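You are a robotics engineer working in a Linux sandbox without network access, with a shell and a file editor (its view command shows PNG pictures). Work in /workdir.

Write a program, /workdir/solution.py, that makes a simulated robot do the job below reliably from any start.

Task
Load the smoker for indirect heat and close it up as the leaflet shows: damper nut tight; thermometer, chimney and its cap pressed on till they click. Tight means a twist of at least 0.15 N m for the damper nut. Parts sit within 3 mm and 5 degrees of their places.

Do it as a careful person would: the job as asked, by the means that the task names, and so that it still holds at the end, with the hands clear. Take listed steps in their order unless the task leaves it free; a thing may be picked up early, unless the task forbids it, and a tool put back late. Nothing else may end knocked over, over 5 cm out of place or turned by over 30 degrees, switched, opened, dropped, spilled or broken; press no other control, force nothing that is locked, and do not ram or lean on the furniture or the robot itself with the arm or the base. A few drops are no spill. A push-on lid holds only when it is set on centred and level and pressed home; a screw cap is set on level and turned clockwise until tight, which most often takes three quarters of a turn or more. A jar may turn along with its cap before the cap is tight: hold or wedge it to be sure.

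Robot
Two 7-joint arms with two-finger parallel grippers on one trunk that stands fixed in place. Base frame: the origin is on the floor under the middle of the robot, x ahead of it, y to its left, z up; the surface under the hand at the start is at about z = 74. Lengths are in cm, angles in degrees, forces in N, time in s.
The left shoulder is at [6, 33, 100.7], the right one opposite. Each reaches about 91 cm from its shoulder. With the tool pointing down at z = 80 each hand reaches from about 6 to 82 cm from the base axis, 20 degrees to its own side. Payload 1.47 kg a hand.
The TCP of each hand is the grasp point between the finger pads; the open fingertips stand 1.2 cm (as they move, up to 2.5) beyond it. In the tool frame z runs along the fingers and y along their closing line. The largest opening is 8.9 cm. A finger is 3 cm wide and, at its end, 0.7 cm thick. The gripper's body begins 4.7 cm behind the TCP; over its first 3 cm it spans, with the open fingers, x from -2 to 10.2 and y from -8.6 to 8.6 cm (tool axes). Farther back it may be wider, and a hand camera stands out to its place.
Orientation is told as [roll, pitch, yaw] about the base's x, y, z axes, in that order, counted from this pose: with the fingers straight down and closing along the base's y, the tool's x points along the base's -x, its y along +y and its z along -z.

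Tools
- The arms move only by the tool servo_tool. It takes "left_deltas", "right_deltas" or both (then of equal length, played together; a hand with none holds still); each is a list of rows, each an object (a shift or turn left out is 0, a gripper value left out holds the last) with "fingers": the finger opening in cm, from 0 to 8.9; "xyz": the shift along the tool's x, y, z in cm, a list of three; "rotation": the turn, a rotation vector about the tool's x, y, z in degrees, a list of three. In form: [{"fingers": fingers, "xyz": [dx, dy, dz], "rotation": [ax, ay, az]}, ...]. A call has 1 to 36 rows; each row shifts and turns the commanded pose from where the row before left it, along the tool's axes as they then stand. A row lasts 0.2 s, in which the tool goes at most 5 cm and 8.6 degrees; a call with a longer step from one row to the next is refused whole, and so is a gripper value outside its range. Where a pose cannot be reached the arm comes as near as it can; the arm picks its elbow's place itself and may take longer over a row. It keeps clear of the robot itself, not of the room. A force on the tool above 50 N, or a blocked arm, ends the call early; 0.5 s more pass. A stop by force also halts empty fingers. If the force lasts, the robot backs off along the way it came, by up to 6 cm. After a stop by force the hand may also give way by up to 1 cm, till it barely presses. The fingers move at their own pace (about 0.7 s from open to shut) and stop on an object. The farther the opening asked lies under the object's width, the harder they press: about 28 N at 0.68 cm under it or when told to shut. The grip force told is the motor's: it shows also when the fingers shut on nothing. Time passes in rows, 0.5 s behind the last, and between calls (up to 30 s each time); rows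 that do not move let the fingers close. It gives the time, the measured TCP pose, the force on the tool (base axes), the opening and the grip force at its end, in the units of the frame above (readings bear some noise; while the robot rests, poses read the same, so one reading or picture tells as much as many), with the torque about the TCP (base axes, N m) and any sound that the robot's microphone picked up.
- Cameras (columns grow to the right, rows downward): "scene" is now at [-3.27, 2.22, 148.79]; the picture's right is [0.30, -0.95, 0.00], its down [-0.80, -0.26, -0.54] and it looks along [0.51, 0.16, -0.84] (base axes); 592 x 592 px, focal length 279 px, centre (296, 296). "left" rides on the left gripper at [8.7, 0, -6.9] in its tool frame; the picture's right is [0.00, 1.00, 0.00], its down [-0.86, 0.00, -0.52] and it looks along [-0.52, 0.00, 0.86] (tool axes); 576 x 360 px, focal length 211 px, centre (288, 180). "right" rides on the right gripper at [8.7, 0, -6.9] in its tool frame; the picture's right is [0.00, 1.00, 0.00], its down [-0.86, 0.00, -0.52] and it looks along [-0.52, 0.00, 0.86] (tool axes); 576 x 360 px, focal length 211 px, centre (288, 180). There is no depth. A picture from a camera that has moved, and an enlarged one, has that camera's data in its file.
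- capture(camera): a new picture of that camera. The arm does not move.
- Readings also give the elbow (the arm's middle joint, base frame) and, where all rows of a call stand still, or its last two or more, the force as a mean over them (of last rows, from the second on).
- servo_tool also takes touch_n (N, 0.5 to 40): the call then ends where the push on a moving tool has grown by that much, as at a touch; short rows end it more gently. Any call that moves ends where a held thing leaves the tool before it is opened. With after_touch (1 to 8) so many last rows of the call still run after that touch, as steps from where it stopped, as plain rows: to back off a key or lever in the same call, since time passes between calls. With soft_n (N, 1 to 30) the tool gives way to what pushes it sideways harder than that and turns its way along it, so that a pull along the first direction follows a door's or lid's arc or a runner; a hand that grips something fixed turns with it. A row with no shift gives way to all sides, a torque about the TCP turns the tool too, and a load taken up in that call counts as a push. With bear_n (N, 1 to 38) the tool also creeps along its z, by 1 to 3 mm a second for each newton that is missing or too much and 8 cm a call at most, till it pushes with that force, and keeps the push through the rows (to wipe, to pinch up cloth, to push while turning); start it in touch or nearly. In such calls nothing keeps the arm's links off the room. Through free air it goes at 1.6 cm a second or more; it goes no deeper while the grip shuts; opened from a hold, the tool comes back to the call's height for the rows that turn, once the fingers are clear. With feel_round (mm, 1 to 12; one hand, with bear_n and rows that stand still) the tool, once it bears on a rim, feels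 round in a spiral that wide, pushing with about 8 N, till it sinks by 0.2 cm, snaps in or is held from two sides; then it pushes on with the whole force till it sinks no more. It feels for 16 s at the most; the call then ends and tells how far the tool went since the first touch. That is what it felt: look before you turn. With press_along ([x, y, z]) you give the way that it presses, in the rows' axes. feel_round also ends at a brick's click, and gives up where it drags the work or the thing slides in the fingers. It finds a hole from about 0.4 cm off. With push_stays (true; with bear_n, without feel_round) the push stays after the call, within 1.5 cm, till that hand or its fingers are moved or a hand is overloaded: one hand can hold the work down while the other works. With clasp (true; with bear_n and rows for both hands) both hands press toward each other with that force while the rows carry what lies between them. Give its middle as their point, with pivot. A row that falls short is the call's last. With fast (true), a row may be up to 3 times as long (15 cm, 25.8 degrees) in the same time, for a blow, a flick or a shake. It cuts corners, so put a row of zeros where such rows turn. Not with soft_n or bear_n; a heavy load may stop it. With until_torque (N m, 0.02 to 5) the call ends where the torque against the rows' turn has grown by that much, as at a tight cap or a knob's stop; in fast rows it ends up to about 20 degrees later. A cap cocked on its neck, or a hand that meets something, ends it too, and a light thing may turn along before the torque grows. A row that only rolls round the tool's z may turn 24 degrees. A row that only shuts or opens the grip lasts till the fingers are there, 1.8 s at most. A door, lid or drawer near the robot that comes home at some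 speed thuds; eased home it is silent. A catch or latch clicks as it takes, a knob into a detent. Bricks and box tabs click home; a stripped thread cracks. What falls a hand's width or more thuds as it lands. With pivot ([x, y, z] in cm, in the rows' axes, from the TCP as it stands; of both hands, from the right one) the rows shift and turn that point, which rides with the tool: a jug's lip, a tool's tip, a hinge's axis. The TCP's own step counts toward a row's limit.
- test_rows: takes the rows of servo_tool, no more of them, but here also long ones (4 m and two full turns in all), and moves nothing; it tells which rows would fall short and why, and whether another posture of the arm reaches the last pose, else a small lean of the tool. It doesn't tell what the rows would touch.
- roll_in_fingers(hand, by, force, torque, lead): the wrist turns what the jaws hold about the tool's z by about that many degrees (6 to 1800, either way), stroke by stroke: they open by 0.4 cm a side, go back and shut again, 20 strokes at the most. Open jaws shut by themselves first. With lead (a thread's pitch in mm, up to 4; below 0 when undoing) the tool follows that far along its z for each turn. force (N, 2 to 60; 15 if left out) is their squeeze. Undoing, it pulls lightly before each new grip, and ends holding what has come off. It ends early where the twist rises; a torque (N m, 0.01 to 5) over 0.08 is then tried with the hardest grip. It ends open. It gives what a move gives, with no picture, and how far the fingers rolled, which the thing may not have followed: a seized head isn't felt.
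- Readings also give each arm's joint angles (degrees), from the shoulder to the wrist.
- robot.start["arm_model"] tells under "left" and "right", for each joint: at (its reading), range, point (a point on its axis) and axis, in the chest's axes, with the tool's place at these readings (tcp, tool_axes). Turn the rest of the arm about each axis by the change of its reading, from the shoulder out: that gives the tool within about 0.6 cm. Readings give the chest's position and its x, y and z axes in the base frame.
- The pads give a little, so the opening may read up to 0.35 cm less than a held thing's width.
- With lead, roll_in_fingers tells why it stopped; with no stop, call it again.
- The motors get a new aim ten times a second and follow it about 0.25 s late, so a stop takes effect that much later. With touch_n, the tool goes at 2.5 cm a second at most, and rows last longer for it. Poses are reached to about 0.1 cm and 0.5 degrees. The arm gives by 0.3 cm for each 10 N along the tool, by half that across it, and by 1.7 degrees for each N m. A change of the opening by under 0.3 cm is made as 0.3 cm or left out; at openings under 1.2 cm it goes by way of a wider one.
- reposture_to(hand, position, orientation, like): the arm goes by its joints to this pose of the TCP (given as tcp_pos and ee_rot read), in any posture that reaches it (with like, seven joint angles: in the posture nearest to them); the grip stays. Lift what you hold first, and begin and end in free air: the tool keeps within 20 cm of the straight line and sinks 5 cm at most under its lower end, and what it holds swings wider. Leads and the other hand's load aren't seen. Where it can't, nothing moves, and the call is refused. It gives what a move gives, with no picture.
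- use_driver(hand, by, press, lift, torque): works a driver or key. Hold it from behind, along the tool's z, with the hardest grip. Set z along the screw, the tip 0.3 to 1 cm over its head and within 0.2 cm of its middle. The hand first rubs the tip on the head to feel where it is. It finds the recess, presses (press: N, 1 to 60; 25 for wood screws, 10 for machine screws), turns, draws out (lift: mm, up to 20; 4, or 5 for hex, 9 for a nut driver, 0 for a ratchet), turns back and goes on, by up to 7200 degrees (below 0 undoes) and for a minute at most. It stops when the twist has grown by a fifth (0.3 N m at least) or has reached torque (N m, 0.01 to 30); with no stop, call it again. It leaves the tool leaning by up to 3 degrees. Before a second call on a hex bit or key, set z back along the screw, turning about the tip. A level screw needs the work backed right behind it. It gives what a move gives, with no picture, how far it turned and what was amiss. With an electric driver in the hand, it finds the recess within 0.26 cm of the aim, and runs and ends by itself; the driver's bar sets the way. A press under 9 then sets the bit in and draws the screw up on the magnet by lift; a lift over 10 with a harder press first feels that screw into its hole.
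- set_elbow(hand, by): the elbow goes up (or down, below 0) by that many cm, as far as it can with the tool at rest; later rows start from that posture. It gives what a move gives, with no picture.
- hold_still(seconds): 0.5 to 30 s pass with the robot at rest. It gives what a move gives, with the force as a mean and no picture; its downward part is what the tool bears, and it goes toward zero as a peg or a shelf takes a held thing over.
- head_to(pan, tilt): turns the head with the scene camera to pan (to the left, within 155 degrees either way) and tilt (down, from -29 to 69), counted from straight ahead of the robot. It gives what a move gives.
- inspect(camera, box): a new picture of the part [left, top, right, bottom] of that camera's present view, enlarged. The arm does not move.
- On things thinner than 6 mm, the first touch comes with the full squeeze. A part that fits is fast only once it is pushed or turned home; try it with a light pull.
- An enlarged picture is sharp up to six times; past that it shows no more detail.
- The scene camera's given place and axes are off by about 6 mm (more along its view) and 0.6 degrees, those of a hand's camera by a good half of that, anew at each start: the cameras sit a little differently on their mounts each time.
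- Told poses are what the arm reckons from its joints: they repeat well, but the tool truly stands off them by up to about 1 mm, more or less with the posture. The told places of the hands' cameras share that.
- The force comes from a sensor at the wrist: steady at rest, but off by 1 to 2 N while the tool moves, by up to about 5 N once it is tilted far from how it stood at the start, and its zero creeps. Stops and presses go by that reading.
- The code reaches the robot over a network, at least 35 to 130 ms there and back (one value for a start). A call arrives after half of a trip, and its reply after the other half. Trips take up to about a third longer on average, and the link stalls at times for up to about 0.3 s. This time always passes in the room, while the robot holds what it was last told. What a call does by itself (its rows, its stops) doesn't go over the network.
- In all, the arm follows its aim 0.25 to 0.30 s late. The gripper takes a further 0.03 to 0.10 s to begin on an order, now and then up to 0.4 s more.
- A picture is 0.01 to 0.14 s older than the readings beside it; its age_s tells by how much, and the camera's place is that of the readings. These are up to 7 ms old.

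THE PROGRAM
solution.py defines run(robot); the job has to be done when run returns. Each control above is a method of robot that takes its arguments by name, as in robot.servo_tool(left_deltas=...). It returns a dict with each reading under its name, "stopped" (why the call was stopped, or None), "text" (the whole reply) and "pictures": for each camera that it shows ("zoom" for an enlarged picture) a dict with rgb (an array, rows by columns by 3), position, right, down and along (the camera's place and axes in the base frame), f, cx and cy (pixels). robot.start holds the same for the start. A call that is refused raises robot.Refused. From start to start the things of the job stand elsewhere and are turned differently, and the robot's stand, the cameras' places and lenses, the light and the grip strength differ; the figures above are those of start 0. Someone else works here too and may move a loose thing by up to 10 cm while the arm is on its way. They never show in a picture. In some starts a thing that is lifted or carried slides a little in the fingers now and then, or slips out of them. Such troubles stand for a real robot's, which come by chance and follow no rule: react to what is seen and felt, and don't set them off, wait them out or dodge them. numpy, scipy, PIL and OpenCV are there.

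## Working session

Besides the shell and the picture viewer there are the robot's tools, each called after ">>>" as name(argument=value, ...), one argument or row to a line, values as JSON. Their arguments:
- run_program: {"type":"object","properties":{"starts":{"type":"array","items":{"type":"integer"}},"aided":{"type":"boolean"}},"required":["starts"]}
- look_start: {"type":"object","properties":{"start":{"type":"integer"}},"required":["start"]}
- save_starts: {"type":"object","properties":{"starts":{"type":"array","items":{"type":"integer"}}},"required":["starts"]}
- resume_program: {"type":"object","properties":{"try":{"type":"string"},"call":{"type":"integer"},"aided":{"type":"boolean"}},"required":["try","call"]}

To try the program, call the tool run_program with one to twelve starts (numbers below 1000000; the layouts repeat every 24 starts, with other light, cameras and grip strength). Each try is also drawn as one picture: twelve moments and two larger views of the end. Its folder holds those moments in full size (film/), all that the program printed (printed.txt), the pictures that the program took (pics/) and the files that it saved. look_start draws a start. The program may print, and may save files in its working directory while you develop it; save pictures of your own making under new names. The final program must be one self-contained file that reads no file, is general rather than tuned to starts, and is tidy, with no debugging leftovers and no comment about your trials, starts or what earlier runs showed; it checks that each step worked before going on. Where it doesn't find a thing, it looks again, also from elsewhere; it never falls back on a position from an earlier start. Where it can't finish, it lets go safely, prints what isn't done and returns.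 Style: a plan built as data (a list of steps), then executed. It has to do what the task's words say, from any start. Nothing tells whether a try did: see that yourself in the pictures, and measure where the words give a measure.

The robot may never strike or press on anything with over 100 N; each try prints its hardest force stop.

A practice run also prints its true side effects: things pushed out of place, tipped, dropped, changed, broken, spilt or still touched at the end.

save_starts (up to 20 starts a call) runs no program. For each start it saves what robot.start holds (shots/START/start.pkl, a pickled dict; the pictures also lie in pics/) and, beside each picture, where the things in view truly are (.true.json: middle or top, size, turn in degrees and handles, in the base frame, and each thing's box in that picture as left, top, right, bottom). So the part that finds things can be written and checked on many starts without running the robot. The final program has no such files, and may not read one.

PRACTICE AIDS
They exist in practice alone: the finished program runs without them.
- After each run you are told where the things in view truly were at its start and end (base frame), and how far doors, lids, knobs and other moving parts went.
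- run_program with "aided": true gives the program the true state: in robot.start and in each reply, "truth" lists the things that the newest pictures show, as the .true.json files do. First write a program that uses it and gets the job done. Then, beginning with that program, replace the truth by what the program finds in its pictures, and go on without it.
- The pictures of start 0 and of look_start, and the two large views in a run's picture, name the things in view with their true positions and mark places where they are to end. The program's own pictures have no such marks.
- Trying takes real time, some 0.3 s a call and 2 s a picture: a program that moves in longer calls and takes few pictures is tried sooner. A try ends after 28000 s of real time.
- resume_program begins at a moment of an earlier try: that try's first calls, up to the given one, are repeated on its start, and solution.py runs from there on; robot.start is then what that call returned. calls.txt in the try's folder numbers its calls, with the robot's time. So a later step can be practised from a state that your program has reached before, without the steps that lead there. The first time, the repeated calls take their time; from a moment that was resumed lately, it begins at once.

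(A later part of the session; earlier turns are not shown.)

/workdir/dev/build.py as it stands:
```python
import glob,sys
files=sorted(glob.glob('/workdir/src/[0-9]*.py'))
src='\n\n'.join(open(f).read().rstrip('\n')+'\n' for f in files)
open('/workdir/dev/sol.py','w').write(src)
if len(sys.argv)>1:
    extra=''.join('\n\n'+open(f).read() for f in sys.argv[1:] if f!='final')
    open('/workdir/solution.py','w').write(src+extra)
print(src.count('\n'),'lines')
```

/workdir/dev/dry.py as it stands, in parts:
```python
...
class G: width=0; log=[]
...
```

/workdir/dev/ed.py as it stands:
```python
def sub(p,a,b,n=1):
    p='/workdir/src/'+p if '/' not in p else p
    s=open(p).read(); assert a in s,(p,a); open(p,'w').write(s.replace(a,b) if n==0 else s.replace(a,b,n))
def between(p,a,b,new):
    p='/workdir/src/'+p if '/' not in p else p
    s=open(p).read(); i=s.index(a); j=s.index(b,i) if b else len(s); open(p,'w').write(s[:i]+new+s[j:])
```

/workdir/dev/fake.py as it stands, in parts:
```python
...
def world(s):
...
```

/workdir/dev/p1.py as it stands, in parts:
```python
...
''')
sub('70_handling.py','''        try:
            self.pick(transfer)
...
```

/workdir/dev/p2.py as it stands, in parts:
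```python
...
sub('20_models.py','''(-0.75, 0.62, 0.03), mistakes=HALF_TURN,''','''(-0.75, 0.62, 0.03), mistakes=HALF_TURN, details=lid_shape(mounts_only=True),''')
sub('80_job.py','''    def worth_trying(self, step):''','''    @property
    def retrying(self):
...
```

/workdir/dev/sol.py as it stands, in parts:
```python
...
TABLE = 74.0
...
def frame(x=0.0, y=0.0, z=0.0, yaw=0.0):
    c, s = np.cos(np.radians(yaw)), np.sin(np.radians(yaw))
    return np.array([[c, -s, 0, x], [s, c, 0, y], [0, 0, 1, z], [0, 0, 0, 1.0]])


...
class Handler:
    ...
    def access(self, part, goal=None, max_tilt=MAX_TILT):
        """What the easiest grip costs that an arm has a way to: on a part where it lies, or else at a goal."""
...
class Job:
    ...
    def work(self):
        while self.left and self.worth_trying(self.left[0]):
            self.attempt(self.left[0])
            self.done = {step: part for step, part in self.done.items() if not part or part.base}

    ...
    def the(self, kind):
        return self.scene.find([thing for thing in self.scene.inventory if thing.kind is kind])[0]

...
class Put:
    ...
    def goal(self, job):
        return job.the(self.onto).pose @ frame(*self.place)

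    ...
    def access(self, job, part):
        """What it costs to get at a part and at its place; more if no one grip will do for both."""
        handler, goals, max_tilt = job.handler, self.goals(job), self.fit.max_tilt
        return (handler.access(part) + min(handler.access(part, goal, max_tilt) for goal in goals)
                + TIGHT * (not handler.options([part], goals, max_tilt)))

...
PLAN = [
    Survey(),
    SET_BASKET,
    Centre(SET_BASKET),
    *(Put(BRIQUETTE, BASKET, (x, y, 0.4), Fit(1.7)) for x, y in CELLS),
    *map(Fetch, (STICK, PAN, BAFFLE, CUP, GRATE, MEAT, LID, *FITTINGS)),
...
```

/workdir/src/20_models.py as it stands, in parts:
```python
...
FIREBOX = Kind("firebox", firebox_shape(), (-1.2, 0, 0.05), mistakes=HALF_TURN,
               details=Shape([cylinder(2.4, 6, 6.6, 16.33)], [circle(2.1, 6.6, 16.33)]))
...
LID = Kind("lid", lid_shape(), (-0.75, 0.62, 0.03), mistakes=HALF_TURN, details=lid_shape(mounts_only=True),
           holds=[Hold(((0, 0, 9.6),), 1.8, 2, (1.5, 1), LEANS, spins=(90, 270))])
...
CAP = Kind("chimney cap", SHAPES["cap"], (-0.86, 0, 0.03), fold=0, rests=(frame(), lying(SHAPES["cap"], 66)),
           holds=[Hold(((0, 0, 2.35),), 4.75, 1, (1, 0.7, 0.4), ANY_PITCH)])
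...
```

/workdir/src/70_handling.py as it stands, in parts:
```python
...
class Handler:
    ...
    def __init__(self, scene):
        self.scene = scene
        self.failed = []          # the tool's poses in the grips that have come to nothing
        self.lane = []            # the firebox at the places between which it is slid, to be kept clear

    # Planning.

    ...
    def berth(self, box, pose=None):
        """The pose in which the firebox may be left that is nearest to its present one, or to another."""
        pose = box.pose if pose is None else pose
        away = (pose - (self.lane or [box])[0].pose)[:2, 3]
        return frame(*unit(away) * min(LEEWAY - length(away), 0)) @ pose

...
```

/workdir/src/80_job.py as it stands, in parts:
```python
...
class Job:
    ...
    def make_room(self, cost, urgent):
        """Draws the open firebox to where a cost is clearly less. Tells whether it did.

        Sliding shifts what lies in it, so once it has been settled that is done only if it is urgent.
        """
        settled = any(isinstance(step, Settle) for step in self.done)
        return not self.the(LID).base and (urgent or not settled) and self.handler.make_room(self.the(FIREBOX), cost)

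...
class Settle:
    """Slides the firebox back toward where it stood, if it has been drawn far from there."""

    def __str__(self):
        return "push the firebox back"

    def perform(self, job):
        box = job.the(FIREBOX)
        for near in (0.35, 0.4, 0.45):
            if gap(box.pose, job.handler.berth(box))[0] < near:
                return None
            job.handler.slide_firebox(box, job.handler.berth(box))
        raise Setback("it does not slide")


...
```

```bash
cd /workdir/dev; sed -n '/^CUP = /,/^BOARD/p' ../src/20_models.py; sed -n '/^MAX_TILT/,$p' ../src/50_planning.py | head -210; cat > t7.py <<'EOF'
from dry import *
sol.ATTEMPTS=4
def at(s,kind,xy,rest=0):
    job=G.job=world(s); sc=job.scene; G.log=[]
    for st in PLAN:
        if isinstance(st,Put) and st.part is kind or kind is CAP and isinstance(st,TryOn): break
        t=None
        if isinstance(st,Put):
            t=[x for x in sc.things if x.kind is st.part and not x.base][0]; t.pose=st.goal(job); t.base=job.the(st.onto); t.views=(1,)
        job.done[st]=t
    p=job.the(kind); p.pose=frame(*xy,TABLE)@kind.rests[rest]; t0=time.time(); out=io.StringIO(); a=job.handler.access(p)
    with contextlib.redirect_stdout(out): job.work()
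    print(s,kind.name,xy,rest,'access',round(float(a),1),f'{time.time()-t0:.0f}s','; '.join(G.log+[l for l in out.getvalue().split('\n') if 'Trying' in l and 'upside' not in l]),'LEFT',len(job.left),flush=True)
if __name__=='__main__':
    for a in sys.argv[1:]: at(*eval(a))
EOF
timeout 60 python t7.py "8,CAP,(81.6,5)"
```

```text
CUP = Kind("grease cup", SHAPES["cup"], (-0.6, 0, 0.03), fold=0, may_drop=1.7,
           rests=(frame(), lying(SHAPES["cup"], 80), lying(SHAPES["cup"], 102)),
           holds=[Hold(((0, 0, 3.9),), 3.92, 0.55, (1, 0.7, 0.4, 0), steps(-172.5, 180, 7.5), sides=ANY_SIDE)])
DAMPER = Kind("vent damper", SHAPES["damper"], (-0.2, 0, 0.04), fold=4, flips=(frame(), upside_down(0.8)),
              holds=[Hold(((0, 0, 0.4),), 5.1, 0.6, (0.25, 0.05, -0.15), steps(-40, 40, 10), spins=(15, 45, 75), sides=ANY_SIDE)])
NUT = Kind("damper nut", SHAPES["nut"], (-0.45, 0.2, -0.75), fold=0, rests=(frame(), lying(SHAPES["nut"], 50)),
           holds=[Hold(((0, 0, 1.1),), 2.58, 0.6, (0.65, 0.3, 0), ANY_PITCH + OVERTURNING, sides=ANY_SIDE)])
THERMOMETER = Kind("thermometer", SHAPES["thermometer"], (0.15, 0, 0.03), fold=0,
                   rests=(frame(), lying(SHAPES["thermometer"], 49)),
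                   holds=[Hold(((0, 0, 2.7),), 4.3, 1, (0.9, 0.6, 0.3), ANY_PITCH),
                          Hold(((0, 0, 2.7),), 4.3, 1, (0.1, -0.05), OVERTURNING, sides=ANY_SIDE)])
PIPE = Kind("chimney pipe", SHAPES["pipe"], (-0.25, 0, 0.05), fold=0, flips=(frame(), upside_down(PIPE_LENGTH)),
            rests=(frame(), lying(SHAPES["pipe"], 90)), straddle=2.5,
            holds=[Hold(((0, 0, 3.6), (0, 0, 2.7)), 3.9, 1, (1.2, 0.7, 0.35), steps(-172.5, 180, 7.5)),
                   Hold(((0, 0, PIPE_LENGTH / 2),), PIPE_LENGTH, 1, (0.8, 0.2, -0.6), slant=90)])
CAP = Kind("chimney cap", SHAPES["cap"], (-0.86, 0, 0.03), fold=0, rests=(frame(), lying(SHAPES["cap"], 66)),
           holds=[Hold(((0, 0, 2.35),), 4.75, 1, (1, 0.7, 0.4), ANY_PITCH)])


@dataclass(eq=False)
class Thing:
    kind: Kind
    pose: np.ndarray
    support: float = 0.0          # how well its edges showed when it was last fitted
    base: "Thing" = None          # what it has been put in or on
    found: bool = True
    lost_at: np.ndarray = None    # where it was last missed
    haunts: tuple = ()            # the poses between which it was last to be carried
    fast: bool = False            # whether it has clicked into place
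    sided: bool = False           # whether its like ends have been told apart
    views: tuple = ()             # the best views of it since it last moved
    trace: tuple = None           # its edges as the camera of the hand that holds it has seen them

    @property
    def middle(self):
        return apply(self.pose, self.kind.shape.middle)

    @property
    def stack(self):
        """What it rests on, from the bottom up, and itself."""
        return [*(self.base.stack if self.base else []), self]


def nearest_turn(kind, pose, like):
    """Of the poses in which a part looks the same as in the given one, the nearest to another."""
    if kind.fold:
        turns = pose @ kind.symmetries
    else:
        turns = np.array([pose @ flip @ frame(yaw=yaw_of(inverse(pose @ flip) @ like)) for flip in kind.flips])
    return turns[np.argmax(np.einsum("nij,ij->n", turns[:, :3, :3], like[:3, :3]))]


# The gripper, in the tool frame.

def fingertip(opening):
    """How far the fingertips stand beyond the TCP."""
    return np.sqrt(5.5 ** 2 - (opening / 2 - 0.86) ** 2) - 2.96


def finger_solids(opening):
    tip, half = fingertip(opening), opening / 2
    swing = np.arcsin((half - 0.9) / 5.5) + np.radians(23)
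    knuckle = np.array([3.5 + 5.1 * np.sin(swing), -9.1 + 5.1 * np.cos(swing)])
    disc = circle(0.62, 0, sides=8)[:, :2]
    pad = [(half + y, tip - z) for y, z in ((0, 0), (0.7, 0), (1.4, 1.2), (1.4, 3.9), (0, 4.3))]
    links = [*pad[3:], (half + 2.5, tip - 5), *(disc + (half + 2.6, tip - 6.1)), *(disc + knuckle), (3.5, -9.1)]
    return [np.array([[x * width, y * side, z] for y, z in section for x in BOTH])
            for section, width in ((pad, 1.5), (links, 1.3)) for side in BOTH]


def finger_edges(opening):
    """Points on the outline of the fingers as the hand camera sees it, and the directions there."""
    tip, half = fingertip(opening), opening / 2
    lines = np.array([((-1, half, tip - 0.2), (1, half, tip - 0.2)), ((-1.37, half, tip - 0.4), (-1.37, half, tip - 3.6)),
                      ((1.36, half + 0.25, tip), (1.36, half + 0.5, tip)),
                      ((1.5, half + 0.78, tip - 0.3), (1.5, half + 0.78, tip - 1.1))])
    start, end = np.concatenate([lines, lines * (1, -1, 1)]).transpose(1, 0, 2)
    return np.linspace(start, end, 8).reshape(-1, 3), np.tile(unit(end - start), (8, 1))


@lru_cache
def finger_points(opening):
    """Points on the fingers, and coarser ones on the rest of the hand."""
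    solids = finger_solids(opening)
    return (np.vstack([skin(solid, 0.3) for solid in solids[:2]]),
            np.vstack([skin(solid, 1.0) for solid in solids[2:]] + [HAND_POINTS]))


def hand_points(opening):
    """Coarse points all over the hand."""
    fingers, rest = finger_points(round(opening, 1))
    return np.vstack([fingers[::8], rest])


PALM = np.vstack([block(-2.4, 2.4, -4.2, 4.2, -4.4, -4.4), block(-3.7, 3.7, -5.2, 5.2, -7, -7)])
HAND_SOLIDS = [PALM, block(-3.7, 3.7, -5.2, 5.2, -15.4, -7), block(-5.7, -3.3, -1.8, 1.8, -11.7, -8),
               np.vstack([block(7.4, 10.9, -1.5, 1.5, -9.8, -7.4), block(8.8, 9.9, -1.5, 1.5, -6.4, -6.4),
                          block(3, 3, -1.5, 1.5, -14, -9)]),
               cylinder(4.7, -30, -15.4, sides=16)]
HAND_POINTS = np.vstack([skin(solid, spacing) for solid, spacing in zip(HAND_SOLIDS, (1, 2, 1.2, 1, 3.5))])
CAMERA_MOUNT = np.array([[0, -0.8557, -0.5174, 8.67], [1, 0, 0, 0], [0, -0.5174, 0.8557, -6.9], [0, 0, 0, 1]])
MAX_TILT = 70                     # of the tool near the bench
CRUISING = TABLE + 11.5           # over the top of every loose thing
HEAD_ROOM = 2.5                   # the hand comes straight down to a part, and leaves it, from at least this height


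class Relief:
    """The height of the things that stand about (the bench is the first): coarsely, or finely close to a point."""

    def __init__(self, things, close_to=None):
        middle, half, self.cell = ((55, 10), 90, 0.5) if close_to is None else (close_to[:2], 32, 0.1)
        self.bench, self.low = things[0], np.array(middle) - half
        self.heights = np.full((int(2 * half / self.cell),) * 2, TABLE, np.float32)
        self.widened = {}
        for thing in [*things[1:], Thing(SURROUNDINGS, self.bench.pose), Thing(PILLARS, frame())]:
            shape = thing.kind.hollow or thing.kind.shape
            for solid, planes in zip(shape.solids, shape.planes):
                self.add(apply(thing.pose, solid), planes @ inverse(thing.pose))

    def add(self, solid, planes):
        cells = (solid[:, :2] - self.low) / self.cell
        first = np.maximum(cells.min(0).round().astype(int), 0)
        last = np.minimum(cells.max(0).round().astype(int) + 1, len(self.heights))
        if np.all(last > first):
            inside = np.zeros(last - first, np.uint8)
            cv2.fillConvexPoly(inside, cv2.convexHull(((cells - first)[:, ::-1] * 16).round().astype(np.int32)), 1, shift=4)
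            index = np.argwhere(inside) + first
            roof = planes[planes[:, 2] > 0.15]
            tops = (-((self.low + self.cell * index) @ roof[:, :2].T + roof[:, 3]) / roof[:, 2]).min(1)
            self.heights[tuple(index.T)] = np.maximum(self.heights[tuple(index.T)], np.minimum(tops, solid[:, 2].max()))

    def depth(self, x, y, z, margin):
        """For each row of points, how far the deepest lies under the top of what stands within the margin of it."""
        size = 2 * round(margin / self.cell) + 1
        if size not in self.widened:
            self.widened[size] = cv2.dilate(self.heights, cv2.getStructuringElement(cv2.MORPH_ELLIPSE, (size, size)))
        i, j = (np.clip((c - np.float32(low)) / self.cell + 0.5, 0, len(self.heights) - 1).astype(np.int32)
                for c, low in zip((x, y), self.low))
        return (self.widened[size][i, j] - z).max(1)

    def lift(self, poses, points, margin):
        """How far each pose would have to rise for the points to clear everything, with a margin sideways."""
        return np.concatenate([[]] + [self.depth(*spread_out(poses[first:first + 200], points), margin)
                                      for first in range(0, len(poses), 200)])

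    def top(self, point, margin=0):
        return self.lift(frame(*point[:2])[None], np.zeros((1, 3)), margin)[0]

    def arm_lift(self, arm, poses):
        x, y, z = arm.links(poses)
        return self.depth(x, y, np.where(x > 21, z, np.inf), 6) + 5

    def hand_lift(self, poses, opening, margin):
        fingers, hand = finger_points(round(opening, 1))
        return np.maximum(self.lift(poses, fingers, margin) + 0.1, self.lift(poses, hand, margin + 0.4) + 0.5)


def shelf_room(bench, poses, points):
    """How far the points keep from the shelf and the leaflet at each of the poses."""
    x, y, z = spread_out(inverse(bench.pose) @ poses, points)
    return np.max([21.9 + 0.31 * np.maximum(z - 19, 0) - x, np.abs(y) - 22.4, 15.5 - z], axis=0).min(1)


def sweep_poses(arm, start, end):
    """Poses from start to end; the tool turns the way that the last joint allows."""
    yaws = [arm.heading(pose)[0] for pose in (start, end)]
    leans = [motion_of(pose @ DOWN @ frame(yaw=-yaw)) for pose, yaw in zip((start, end), yaws)]
    change = leans[1] - leans[0]
    count = int(max(length(change[:3]) / 2.5, np.hypot(length(change[3:]), yaws[1] - yaws[0]) / 7.5)) + 1
    return [twist(leans[0] + share * change) @ frame(yaw=yaws[0] + share * (yaws[1] - yaws[0])) @ DOWN
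            for share in np.linspace(0, 1, count + 1)]


def route(arm, relief, start, end, opening, load=None):
    """Poses that lead from start to end over everything known; None if there are none.

    load holds the points of what the hand carries, in the tool frame. Where it can, a long way also clears
    whatever may have been put in it unseen. Where the shelf is in the way the hand first draws back to a line,
    and the less room there is, the closer together the poses lie.
    """
    points = np.vstack([hand_points(opening), *([] if load is None else [load[::2]])])
    ends = np.array([start, end])
    allowed, room = max(1.15, *arm.strain(ends) + 0.05), shelf_room(relief.bench, ends, points).min() - 0.1
    cautions = [(2, CRUISING), (2, 0), (1, 0), (0.5, 0)][0 if length((end - start)[:2, 3]) > 6 else 1:]
    for (margin, floor), (line, aside) in product(cautions, [(99, 0), *product((14, 8, 4, 0, -6, -12), (0, 12, -12))]):
        backs = [min(relief.bench.pose[0, 3] + line - pose[0, 3], 0) for pose in (start, end)]
        if line < 99 and not any(backs):
            continue
        stops = [start, *(frame(back, aside * (back < 0)) @ pose for back, pose in zip(backs, (start, end))), end]
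        poses = np.array([pose for a, b in zip(stops, stops[1:]) if max(gap(a, b)) > 1e-3
                          for pose in sweep_poses(arm, a, b)] or [end])
        high = poses.copy()
        high[:, 2, 3] += np.maximum(floor - spread_out(poses, points)[2].min(1), 0)
        spare = (arm.strain(high) < 1) & (shelf_room(relief.bench, high, points) > 3)
        needed = poses[:, 2, 3] + np.maximum(relief.lift(poses, points, margin) + 0.75 * margin, relief.arm_lift(arm, poses))
        needed[[0, -1]] = np.maximum(needed[[0, -1]], poses[[0, -1], 2, 3])
        needed = np.maximum(maximum_filter1d(needed, 3), spare * high[:, 2, 3])
        poses[:, 2, 3] = np.maximum(poses[:, 2, 3], np.minimum(np.maximum.accumulate(needed),
                                                              np.maximum.accumulate(needed[::-1])[::-1]))
        least = 0.8 * margin if margin > 0.5 else min(0.4, room)
        if arm.strain(poses).max() < allowed and shelf_room(relief.bench, poses, points).min() > least:
            poses = pace(start, [*poses, end], 1.4 * margin, 4 * margin)
            if shelf_room(relief.bench, np.array(poses), points).min() > least:
                return poses
    return None


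@lru_cache
def grips_of(hold):
    """The tool poses of a hold, in the part's frame, as it closes and as it carries; and their costs."""
    grips = []
    for (i, point), (j, depth), pitch, roll, spin, side in product(enumerate(hold.points), enumerate(hold.depths),
                                                                   hold.pitches, hold.rolls, hold.spins, hold.sides):
        if side * pitch * (90.5 - abs(pitch)) > 0 or not side:
            square = frame(*point, spin) @ DOWN @ turn(x=hold.slant) @ turn(y=pitch)
            inward = frame(side, 0, depth - fingertip(hold.width))
            closing = square @ turn(x=roll) @ inward
            cost = 0.2 * i + 0.4 * j ** 2 + min(abs(pitch), 60) / 40 + abs(roll) / (5 if hold.squares else 12) + abs(side)
            cost += hold.price
            grips.append((closing, square @ inward if hold.squares else closing, cost))
    return [np.array(column) for column in zip(*grips)]


@lru_cache
def touches_of(kind, opening):
    """The tool poses, in a part's frame, that set the fingertips on the middle of its top; and their costs.

    A tool that leans meets a blunt top with the lowest edge of its fingertips, and a pointed one with their face.
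    """
    poses, costs = [], []
    for pitch, roll, spin in product(steps(-60, 60, 10), (0,) if opening else steps(-24, 24, 8), (0, 90)):
        lean = frame(*kind.shape.middle[:2], kind.shape.corners[:, 2].max(), spin) @ DOWN @ turn(y=pitch) @ turn(x=roll)
        contact = (0, 0, -0.48 * length(lean[2, :2])) if kind is CAP else np.sign(lean[2, :3].round(2)) * (1.35, 0.6, 0)
        poses.append(lean @ frame(*contact) @ frame(z=-fingertip(opening)))
        costs.append(abs(pitch) / 30 + abs(roll) / 20)
    return np.array(poses), np.array(costs)


def all_round(kind, pose, tools):
    """Tool poses in a part's frame, for each turn in which the part looks the same at a pose."""
    return (pose @ kind.symmetries[None] @ tools[:, None]).reshape(-1, 4, 4)


class Transfer(NamedTuple):
    cost: float
    arm: Arm
    part: Thing
    origin: np.ndarray            # where it lies
    hold: Hold
    grip: np.ndarray              # the tool in the part's frame as it closes
    carry: np.ndarray             # and as it carries the part
    opening: float                # of the fingers on their way down to the part
    goal: np.ndarray              # the part's pose at the end, as the grip suits it
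    drop: float

    @property
    def ends(self):
        """The tool's poses as it grips and as it lets go."""
        return self.origin @ self.grip, raised(self.goal @ self.carry, self.drop)


def release_opening(width):
    return max(width + 0.55, 1.4)


def ease(arms, relief, poses, opening):
    """For each arm, what the poses cost it; infinity where they are out of the question."""
    above = raised(poses, HEAD_ROOM)
    strain = np.array([np.where(relief.arm_lift(arm, poses) > 0, 9, np.maximum(arm.strain(poses), arm.strain(above) - 0.1))
                       for arm in arms])
    room, fine = np.zeros(len(poses)), strain.min(0) < 1
    room[fine] = np.minimum(*(shelf_room(relief.bench, tried[fine], hand_points(opening)) for tried in (poses, above)))
    cost = np.interp(room, (0.6, 1.2, 3), (4.5, 2, 0)) + (tilt_of(poses @ DOWN) / 40) ** 2 + 2 * strain ** 2
    return np.where((strain < 1) & (room > 0.6), cost, np.inf)


class Site:
    """A part among the other things, as the gripper has to fit round it at a spot."""

    def __init__(self, arms, things, part, spot):
        self.arms, self.things, self.part, self.spot = arms, things, part, spot
        others = [thing for thing in things if thing is not part]
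        self.coarse, self.fine = Relief(others), Relief(others, spot)

    @cached_property
    def with_part(self):
        return Relief(self.things, self.spot)

    def pick_costs(self, poses, width):
        """What it costs each arm to grip at the poses, and how wide to open for it."""
        costs, opening = np.full((len(self.arms), len(poses)), np.inf), np.zeros(len(poses))
        left = np.flatnonzero(tilt_of(poses @ DOWN) <= MAX_TILT)
        eased = costs.copy()
        eased[:, left] = ease(self.arms, self.coarse, poses[left], min(width + 1.8, 8.8))
        left = np.flatnonzero(np.isfinite(eased.min(0)))
        left = left[self.fine.hand_lift(poses[left], width, 0.1) <= 0]
        for room, margin, price in ((0.9, 0.5, 0), (0.6, 0.3, 0.5), (1.3, 0.3, 0.7), (0.35, 0.1, 1.5), (0.9, 0.1, 1.5)):
            wide = min(max(width + 2 * room, 1.3), 8.8)
            clear = self.with_part.hand_lift(poses[left], wide, margin) <= 0
            costs[:, left[clear]], opening[left[clear]] = eased[:, left[clear]] + price, wide
            left = left[~clear]
        return costs, opening

    def place_costs(self, poses, width, max_tilt):
        """What it costs each arm to let go at the poses, and from how much higher it has to do that."""
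        price, drop = np.full(len(poses), np.inf), np.zeros(len(poses))
        left = np.flatnonzero(tilt_of(poses @ DOWN) <= max_tilt)
        left = left[np.min([arm.strain(poses[left]) for arm in self.arms], axis=0) < 1.1]
        for margin, extra in ((0.1, 2), (0.3, 0.5), (0.5, 0)):
            lift = np.maximum(*(self.fine.hand_lift(poses[left], wide, margin) for wide in (width, release_opening(width))))
            left, lift = left[lift <= self.part.kind.may_drop], np.maximum(lift[lift <= self.part.kind.may_drop], 0)
8 chimney cap (81.6, 5) 0 access 20.0 30s STAGE@45 lid l c0.1 t0/0; SLIDE [-4.   1.5] at 36; reach cap o0 t50; STAGE@36 cap r c4.9 t45/45; Trying to stand the chimney pipe the right way up: there is no way to grip the chimney cap.; Trying to stand the chimney pipe the right way up: there is no way to grip the chimney cap. LEFT 0
```

```bash
cd /workdir; for r in 037_start100 037_start115 037_start112 037_start121 038_start103 038_start124; do echo $r $(grep "^SLIDE" runs/$r/log.txt | cut -c14-) $(awk '/== step 22/{f=1} f&&/refit.*basket/{print;exit}' runs/$r/log.txt | grep -o "yaw.*"); done; cd dev; cat > p3.py <<'EOF'
from ed import *
sub('80_job.py','''        settled = any(isinstance(step, Settle) for step in self.done)
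        return not self.the(LID).base and (urgent or not settled) and self.handler.make_room(self.the(FIREBOX), cost)''','''        free = not self.the(LID).base and (urgent or self.handler.home is None)
        return free and self.handler.make_room(self.the(FIREBOX), cost)''')
sub('80_job.py','''    """Slides the firebox back toward where it stood, if it has been drawn far from there."""''','''    """Slides the firebox back toward where it stood, if it has been drawn far from there, and keeps it to that place."""''')
sub('80_job.py','''[0] < near:
                return None''','''[0] < near:
                job.handler.home = box.pose
                return None''')
sub('70_handling.py','''to be kept clear
''','''to be kept clear
        self.home = None          # its pose once it has been settled: sliding it back there undoes what shifted in it
''')
sub('70_handling.py','''        pose = box.pose if pose is None else pose
''','''        if self.home is not None:
            return self.home
        pose = box.pose if pose is None else pose
''')
EOF
python p3.py; python build.py; sed -i 's/    p=job.the(kind); p.pose/    job.handler.home=job.the(FIREBOX).pose; p=job.the(kind); p.pose/' t7.py; export OMP_NUM_THREADS=1; (timeout 70 python t7.py "8,CAP,(81.6,5)" & timeout 70 python t7.py "5,THERMOMETER,(70,14),1"; wait)
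```

```text
037_start100 [-12.9 0. ] [ 8.57 -0.02] yaw -1.4 tilt 0.0 d[-0.11 0.04 -0. ]
037_start115 [-8.6 0. ] [ 3.97 -0.36] yaw -5.2 tilt 0.0 d[ 0.59 -0.01 0. ]
037_start112 [-4.04 1.47] yaw -89.2 tilt 0.0 d[ 0.42 -0.09 0. ]
037_start121 [-4.3 0. ] yaw -91.3 tilt 0.0 d[ 0.53 -0.09 0. ]
038_start103 [-8.6 0. ] [4.29 0.08] yaw 12.6 tilt 0.0 d[0.12 0.07 0. ]
038_start124 [-12.9 0. ] [ 8.53 -0.14] yaw -0.6 tilt 0.0 d[ 0.24 -0.18 0. ]
2763 lines
5 thermometer (70, 14) 1 access 5.5 20s therm l c9.5 t4/45; STAGE@42 therm l c9.5 t4/45 LEFT 0
8 chimney cap (81.6, 5) 0 access 20.0 31s STAGE@45 lid l c0.1 t0/0; SLIDE [-4.   1.5] at 36; reach cap o0 t50; STAGE@36 cap r c4.9 t45/45; SLIDE [ 4.  -1.5] at 37; Trying to stand the chimney pipe the right way up: there is no way to grip the chimney cap.; Trying to stand the chimney pipe the right way up: there is no way to grip the chimney cap.; Trying to bring the chimney cap within reach: the smoker still bars the way to it. LEFT 0
```

```bash
cd /workdir/dev; python build.py hook.py e0.py; cp -r ../src snap/src_c18; python -m pyflakes sol.py 2>&1 | head -5
```

```text
2763 lines
python3.13: No module named pyflakes
```

>>> run_program(
  starts=[123,125,126,129],
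  aided=false,
)

```text
start 123: the program ran to its end; ended at 2185 s after 1342 calls; force stops 0; side effects: none; picture: runs/039_start123/film.png
truly, at the start (base frame, cm): smoker firebox middle [50.5, 0.6, 80.1], turned -90.0 degrees; charcoal basket middle [31.8, 40.7, 77.0], turned -8.0 degrees; charcoal briquette middle [27.2, 25.4, 75.4], turned 6.0 degrees; charcoal briquette middle [36.0, 10.3, 75.4], turned -92.0 degrees; charcoal briquette middle [29.6, 8.9, 75.4], turned -93.0 degrees; charcoal briquette middle [30.2, 17.6, 75.4], turned 67.0 degrees; charcoal briquette middle [36.8, 17.6, 75.4], turned -89.0 degrees; charcoal briquette middle [71.1, 9.8, 75.4], turned 146.0 degrees; hickory stick middle [28.6, 0.1, 75.2], turned -170.0 degrees; hickory stick middle [35.6, 1.5, 75.2], turned -173.0 degrees; heat baffle middle [36.6, -15.5, 77.2], turned 0.0 degrees; drip pan middle [31.8, -34.2, 76.1], turned 6.0 degrees; cooking grate middle [50.3, -31.8, 75.9], turned -90.0 degrees; peppered brisket piece middle [29.6, -17.9, 76.0], turned -11.0 degrees; smoker lid middle [50.7, 33.6, 79.2], turned -89.0 degrees; vent damper middle [64.7, -22.3, 75.2], turned -90.0 degrees
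truly, at the end (base frame, cm): smoker firebox middle [50.5, 0.6, 80.1], turned -90.0 degrees; smoker lid middle [50.5, 3.0, 90.7], turned -90.0 degrees; vent damper middle [50.5, 10.5, 92.1], turned -90.0 degrees; grease cup middle [50.4, -13.3, 80.4], turned -115.0 degrees; damper nut middle [50.5, 10.5, 93.3], turned -152.0 degrees; lid thermometer middle [46.4, -3.6, 93.5], turned 67.0 degrees; chimney pipe middle [54.6, -5.7, 94.3], turned -30.0 degrees; chimney cap middle [54.6, -5.7, 97.8], turned 66.0 degrees; black lead middle [50.0, -57.5, 74.3]

start 125: the program ran to its end; ended at 3 s after 2 calls; force stops 0; side effects: none; picture: runs/039_start125/film.png
truly, at the start (base frame, cm): smoker firebox middle [50.5, 10.6, 80.1], turned -90.0 degrees; charcoal basket middle [30.9, 50.4, 77.0], turned 2.0 degrees; charcoal briquette middle [28.0, 36.3, 75.4], turned -81.0 degrees; charcoal briquette middle [29.8, 28.7, 75.4], turned 138.0 degrees; charcoal briquette middle [29.6, 19.4, 75.4], turned -98.0 degrees; charcoal briquette middle [34.7, 35.9, 75.4], turned -169.0 degrees; charcoal briquette middle [37.2, 29.3, 75.4], turned -90.0 degrees; charcoal briquette middle [65.5, 2.8, 75.4], turned 13.0 degrees; hickory stick middle [29.5, 10.7, 75.2], turned 14.0 degrees; hickory stick middle [35.5, 17.4, 75.2], turned -10.0 degrees; heat baffle middle [37.4, -5.0, 77.2], turned 1.0 degrees; drip pan middle [31.7, -25.7, 76.1], turned 0.0 degrees; cooking grate middle [49.5, -22.0, 75.9], turned -92.0 degrees; peppered brisket piece middle [29.5, -8.6, 76.0], turned 13.0 degrees; smoker lid middle [51.6, 45.8, 79.2], turned -91.0 degrees; vent damper middle [73.4, 15.6, 74.4], turned 111.0 degrees
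truly, at the end (base frame, cm): smoker firebox middle [50.5, 10.6, 80.1], turned -90.0 degrees; charcoal basket middle [30.9, 50.4, 77.0], turned 2.0 degrees; charcoal briquette middle [28.0, 36.3, 75.4], turned -81.0 degrees; charcoal briquette middle [29.8, 28.7, 75.4], turned 138.0 degrees; charcoal briquette middle [29.6, 19.4, 75.4], turned -98.0 degrees; charcoal briquette middle [34.7, 35.9, 75.4], turned -169.0 degrees; charcoal briquette middle [37.2, 29.3, 75.4], turned -90.0 degrees; charcoal briquette middle [65.5, 2.8, 75.4], turned 13.0 degrees; hickory stick middle [29.5, 10.7, 75.2], turned 14.0 degrees; hickory stick middle [35.5, 17.4, 75.2], turned -10.0 degrees; heat baffle middle [37.4, -5.0, 77.2], turned 1.0 degrees; drip pan middle [31.7, -25.7, 76.1], turned 0.0 degrees; cooking grate middle [49.5, -22.0, 75.9], turned -92.0 degrees; peppered brisket piece middle [29.5, -8.6, 76.0], turned 13.0 degrees; smoker lid middle [51.6, 45.8, 79.2], turned -91.0 degrees; vent damper middle [73.4, 15.6, 74.4], turned 111.0 degrees

start 126: the program ran to its end; ended at 2199 s after 1271 calls; force stops 0; side effects: none; picture: runs/039_start126/film.png
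truly, at the start (base frame, cm): smoker firebox middle [45.2, 15.8, 80.1], turned -89.0 degrees; charcoal basket middle [27.7, 55.9, 77.0], turned 4.0 degrees; charcoal briquette middle [21.9, 43.2, 75.4], turned -126.0 degrees; charcoal briquette middle [30.7, 34.9, 75.4], turned 100.0 degrees; charcoal briquette middle [22.9, 27.4, 75.4], turned -95.0 degrees; charcoal briquette middle [23.0, 34.4, 75.4], turned -78.0 degrees; charcoal briquette middle [70.1, 40.8, 75.4], turned 49.0 degrees; hickory stick middle [23.3, 17.8, 75.2], turned -5.0 degrees; hickory stick middle [32.1, 24.8, 75.2], turned -176.0 degrees; heat baffle middle [32.3, 0.2, 77.2], turned 0.0 degrees; drip pan middle [27.3, -21.6, 76.1], turned 0.0 degrees; cooking grate middle [45.3, -16.8, 75.9], turned -90.0 degrees; peppered brisket piece middle [24.3, -1.1, 76.0], turned -2.0 degrees; smoker lid middle [46.1, 50.3, 79.2], turned -95.0 degrees; vent damper middle [68.4, 12.7, 74.4], turned 101.0 degrees; grease cup middle [62.5, 28.7, 76.2], turned 149.0 degrees
truly, at the end (base frame, cm): smoker firebox middle [45.2, 15.8, 80.1], turned -89.0 degrees; smoker lid middle [45.2, 18.2, 90.7], turned -88.0 degrees; vent damper middle [45.0, 25.6, 92.1], turned 92.0 degrees; grease cup middle [45.6, 1.7, 80.4], turned 118.0 degrees; damper nut middle [45.0, 25.7, 93.3], turned 147.0 degrees; lid thermometer middle [41.2, 11.5, 93.5], turned 157.0 degrees; chimney pipe middle [49.4, 9.5, 94.3], turned 15.0 degrees; chimney cap middle [49.4, 9.5, 97.8], turned 32.0 degrees; white lead middle [45.0, -54.7, 74.3]; black lead middle [45.0, -42.5, 74.3]

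start 129: the program ran to its end; ended at 1725 s after 1090 calls; force stops 0; side effects: none; picture: runs/039_start129/film.png
truly, at the start (base frame, cm): smoker firebox middle [55.5, 10.6, 80.1], turned -90.0 degrees; charcoal basket middle [36.8, 45.8, 77.0], turned -94.0 degrees; charcoal briquette middle [35.8, 35.7, 75.4], turned -87.0 degrees; charcoal briquette middle [35.4, 29.1, 75.4], turned -94.0 degrees; charcoal briquette middle [35.2, 22.0, 75.4], turned -65.0 degrees; charcoal briquette middle [42.1, 35.6, 75.4], turned -92.0 degrees; charcoal briquette middle [42.0, 29.0, 75.4], turned 175.0 degrees; charcoal briquette middle [41.9, 20.0, 75.4], turned -93.0 degrees; hickory stick middle [35.3, 11.5, 75.2], turned -8.0 degrees; hickory stick middle [41.6, 11.6, 75.2], turned -2.0 degrees; heat baffle middle [39.0, -3.1, 77.2], turned 7.0 degrees; drip pan middle [37.5, -27.0, 76.1], turned 6.0 degrees; cooking grate middle [55.1, -21.3, 75.9], turned -85.0 degrees; peppered brisket piece middle [30.5, -4.5, 76.0], turned -162.0 degrees; smoker lid middle [56.8, 44.2, 79.2], turned -95.0 degrees; vent damper middle [79.6, -4.9, 74.4], turned -112.0 degrees
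truly, at the end (base frame, cm): smoker firebox middle [55.5, 10.6, 80.1], turned -90.0 degrees; smoker lid middle [55.4, 13.1, 90.7], turned -90.0 degrees; vent damper middle [55.5, 20.6, 92.1], turned -90.0 degrees; grease cup middle [55.6, -3.3, 80.4], turned 140.0 degrees; damper nut middle [55.4, 20.6, 93.3], turned -54.0 degrees; lid thermometer middle [51.2, 6.5, 93.5], turned -55.0 degrees; chimney pipe middle [59.4, 4.3, 94.3], turned 75.0 degrees; chimney cap middle [59.4, 4.2, 97.9], turned 162.0 degrees
```

```bash
cd /workdir; ls runs/039_start125; cat runs/039_start125/log.txt | tail -40; echo ----; cat runs/039_start125/printed.txt; echo ---; cat runs/039_start125/calls.txt
```

```text
calls.txt
film
film.png
log.txt
pics
printed.txt
solution.py
start0.pkl
state0.pkl
state0_2.pkl
state0_3.pkl
state0_4.pkl
state0_5.pkl
state0_6.pkl
== step 0 find the parts call 0 t 0 real 0
   c1 2s l 36  p[51.21,31.88,103.35] r[-3.5,-5.7,-52.6] F[-0.2,-0.4,-0.3] T[0.05,-0.04,0.0] w8.89 g0.1 J[136,-103,-33,104,-86,142,-175] e98  ['left hand out of reach,approached as far as the arm can: row 9 (row 9: joint 7 at its end (1 is at the shoulder); short by 0.3 cm and 6.0 degrees)']
   c2 3s l 2  p[51.16,31.95,103.32] r[-3.4,-5.4,-52.5] F[-0.1,0.2,0.1] T[-0.03,-0.01,0.0] w8.89 g0.0 J[136,-103,-34,104,-86,142,-175] e98  ['left hand out of reach,approached as far as the arm can: row 1 (row 1: joint 7 at its end (1 is at the shoulder); short by 0.4 cm and 7.0 degrees)']
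Trying to find the parts: the left arm did not get there: it fell short.
== step 0 find the parts call 2 t 3.2 real 2
Trying to find the parts: list index out of range.
== step 0 find the parts call 2 t 3.2 real 2
Trying to find the parts: list index out of range.
== step 0 find the parts call 2 t 3.2 real 2
Trying to find the parts: list index out of range.
== step 0 find the parts call 2 t 3.2 real 2
Trying to find the parts: list index out of range.
== step 0 find the parts call 2 t 3.2 real 2
Trying to find the parts: list index out of range.
Traceback (most recent call last):
  File "solution.py", line 2908, in run
    try: globals().get('experiment',_run)(robot)
         ~~~~~~~~~~~~~~~~~~~~~~~~~~~~~~~~^^^^^^^
  File "solution.py", line 2761, in run
    job.retire()
    ~~~~~~~~~~^^
  File "solution.py", line 2381, in retire
    self.scene.park(arm)
    ~~~~~~~~~~~~~~~^^^^^
  File "solution.py", line 1634, in park
    self.go(arm, PARKED[arm.name])
    ~~~~~~~^^^^^^^^^^^^^^^^^^^^^^^
  File "solution.py", line 1617, in go
    poses = route(arm, self.relief(), arm.pose, pose, min(arm.opening, 9 if opening is None else opening), arm.load_points)
                       ~~~~~~~~~~~^^
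  File "solution.py", line 1592, in relief
    return Relief([thing for thing in self.standing if without not in thing.stack])
  File "solution.py", line 1297, in __init__
    self.bench, self.low = things[0], np.array(middle) - half
                           ~~~~~~^^^
IndexError: list index out of range
END calls 2 t 3.2 real 2
----
---
1 2.4 s servo_tool
2 3.2 s servo_tool
```

```bash
cd /workdir; sh dev/sm.sh "039_start*" | cut -c1-220 | head -150
```

```text
#### 039_start123
|0 find parts c0 |1 baske c67 e0.7/0 |2 centre baske c102 |3 briqu c102 e3.2/1 e1.7/1 |4 briqu c157 e1.1/0 |5 briqu c195 e0.6/4 e1.0/1 |6 briqu c248 e0.1/1 |7 briqu c282 e1.6/1 |8 briqu c318 SLID e1.6/0 |9 bring stick c3
   !Trying to put the drip pan in its place: the drip pan is not where it was.
 |25 pan c430 SLID e1.7/0 |26 centre pan c472 |27 baffl c472 SLID SLID SLID SLID 
   !Trying to put the heat baffle in its place: the heat baffle has slid too far in the fingers.
 |27 baffl c596 e1.2/0 |28 centre baffl c644 |29 cup c644 e0.6/0 |30 grate c703 
   !Trying to put the cooking grate in its place: the cooking grate is not where it was.
 |30 grate c736 e0.1/0 |31 brisk c775 e1.1/1 |32 bring dampe c808 |33 bring nut c808 |34 bring therm c808 |35 bring pipe c808 |36 bring cap c808 |37 push back c808 |38 lid c808 e2.6/0 
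   !Trying to put the lid in its place: the lid is off its place.
 |38 lid c881 e1.7/0 |39 dampe c890 e0.8/0 |40 nut c925 e1.3/0 |41 tighten nut c962 |42 therm c977 e0.4/0 |43 press therm c1060 |44 pipe c1070 
   !Trying to put the chimney pipe in its place: the chimney pipe is not where it was.
 |44 pipe c1106 e0.4/0 |45 stand up c1212 
   !The chimney cap goes 0.77 cm into the chimney pipe.
 |46 press pipe c1269 |47 cap c1279 e1.5/0 |48 press cap c1332 
   !END calls 1342 t 2184.7 real 2082

#### 039_start125
|0 find parts c0 
   !Trying to find the parts: the left arm did not get there: it fell short.
 |0 find parts c2 
   !Trying to find the parts: list index out of range.
 |0 find parts c2 
   !Trying to find the parts: list index out of range.
 |0 find parts c2 
   !Trying to find the parts: list index out of range.
 |0 find parts c2 
   !Trying to find the parts: list index out of range.
 |0 find parts c2 
   !Trying to find the parts: list index out of range.
   !Traceback (most recent call last):
   !  File "solution.py", line 2908, in run
   !  File "solution.py", line 2761, in run
   !  File "solution.py", line 2381, in retire
   !  File "solution.py", line 1634, in park
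   !  File "solution.py", line 1617, in go
   !  File "solution.py", line 1592, in relief
   !  File "solution.py", line 1297, in __init__
   !IndexError: list index out of range
   !END calls 2 t 3.2 real 2

#### 039_start126
|0 find parts c0 |1 baske c32 e0.6/0 |2 centre baske c65 |3 briqu c65 e1.6/6 e0.8/3 |4 briqu c128 e3.8/0 e0.3/0 |5 briqu c185 SLID SLID e0.8/1 |6 briqu c219 e0.3/1 |7 briqu c253 e2.5/0 e1.1/0 |8 briqu c301 SLID e1.4/3 |9
   !Trying to put the grease cup in its place: the grease cup is off its place.
 |29 cup c555 e1.8/0 |30 grate c604 e0.3/0 |31 brisk c636 e0.5/0 |32 bring dampe c679 |33 bring nut c679 |34 bring therm c679 |35 bring pipe c679 |36 bring cap c679 |37 push back c679 |38 lid c679 e0.2/0 |39 dampe c711 e
   !Trying to put the chimney pipe in its place: the chimney pipe is off its place.
 |44 pipe c952 e1.8/0 |45 stand up c991 
   !The chimney cap goes 0.90 cm into the chimney pipe.
   !Trying to stand the chimney pipe the right way up: it is upside down.
 |44 pipe c1054 SLID SLID e0.5/0 |45 stand up c1140 
   !The chimney cap goes 0.78 cm into the chimney pipe.
 |46 press pipe c1195 |47 cap c1209 e0.5/0 |48 press cap c1258 
   !END calls 1271 t 2199.4 real 2105

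#### 039_start129
|0 find parts c0 |1 baske c87 e1.0/0 |2 centre baske c119 |3 briqu c119 e1.4/0 |4 briqu c152 e3.6/0 e0.8/1 |5 briqu c207 e2.0/1 e0.6/1 |6 briqu c258 SLID SLID e1.2/1 |7 briqu c294 e0.2/2 |8 briqu c328 SLID e4.2/0 e1.6/0 
   !Trying to put the hickory stick in its place: the hickory stick is off its place.
 |24 stick c449 e1.1/0 |25 pan c487 e2.3/1 |26 centre pan c529 |27 baffl c546 e0.2/0 |28 centre baffl c585 |29 cup c585 e1.4/0 |30 grate c629 e1.3/1 |31 brisk c665 e0.5/0 |32 bring dampe c697 |33 bring nut c697 |34 bring
   !The chimney cap goes 0.80 cm into the chimney pipe.
 |46 press pipe c1031 |47 cap c1042 e0.2/0 |48 press cap c1086 
   !END calls 1089 t 1725.0 real 1608
```

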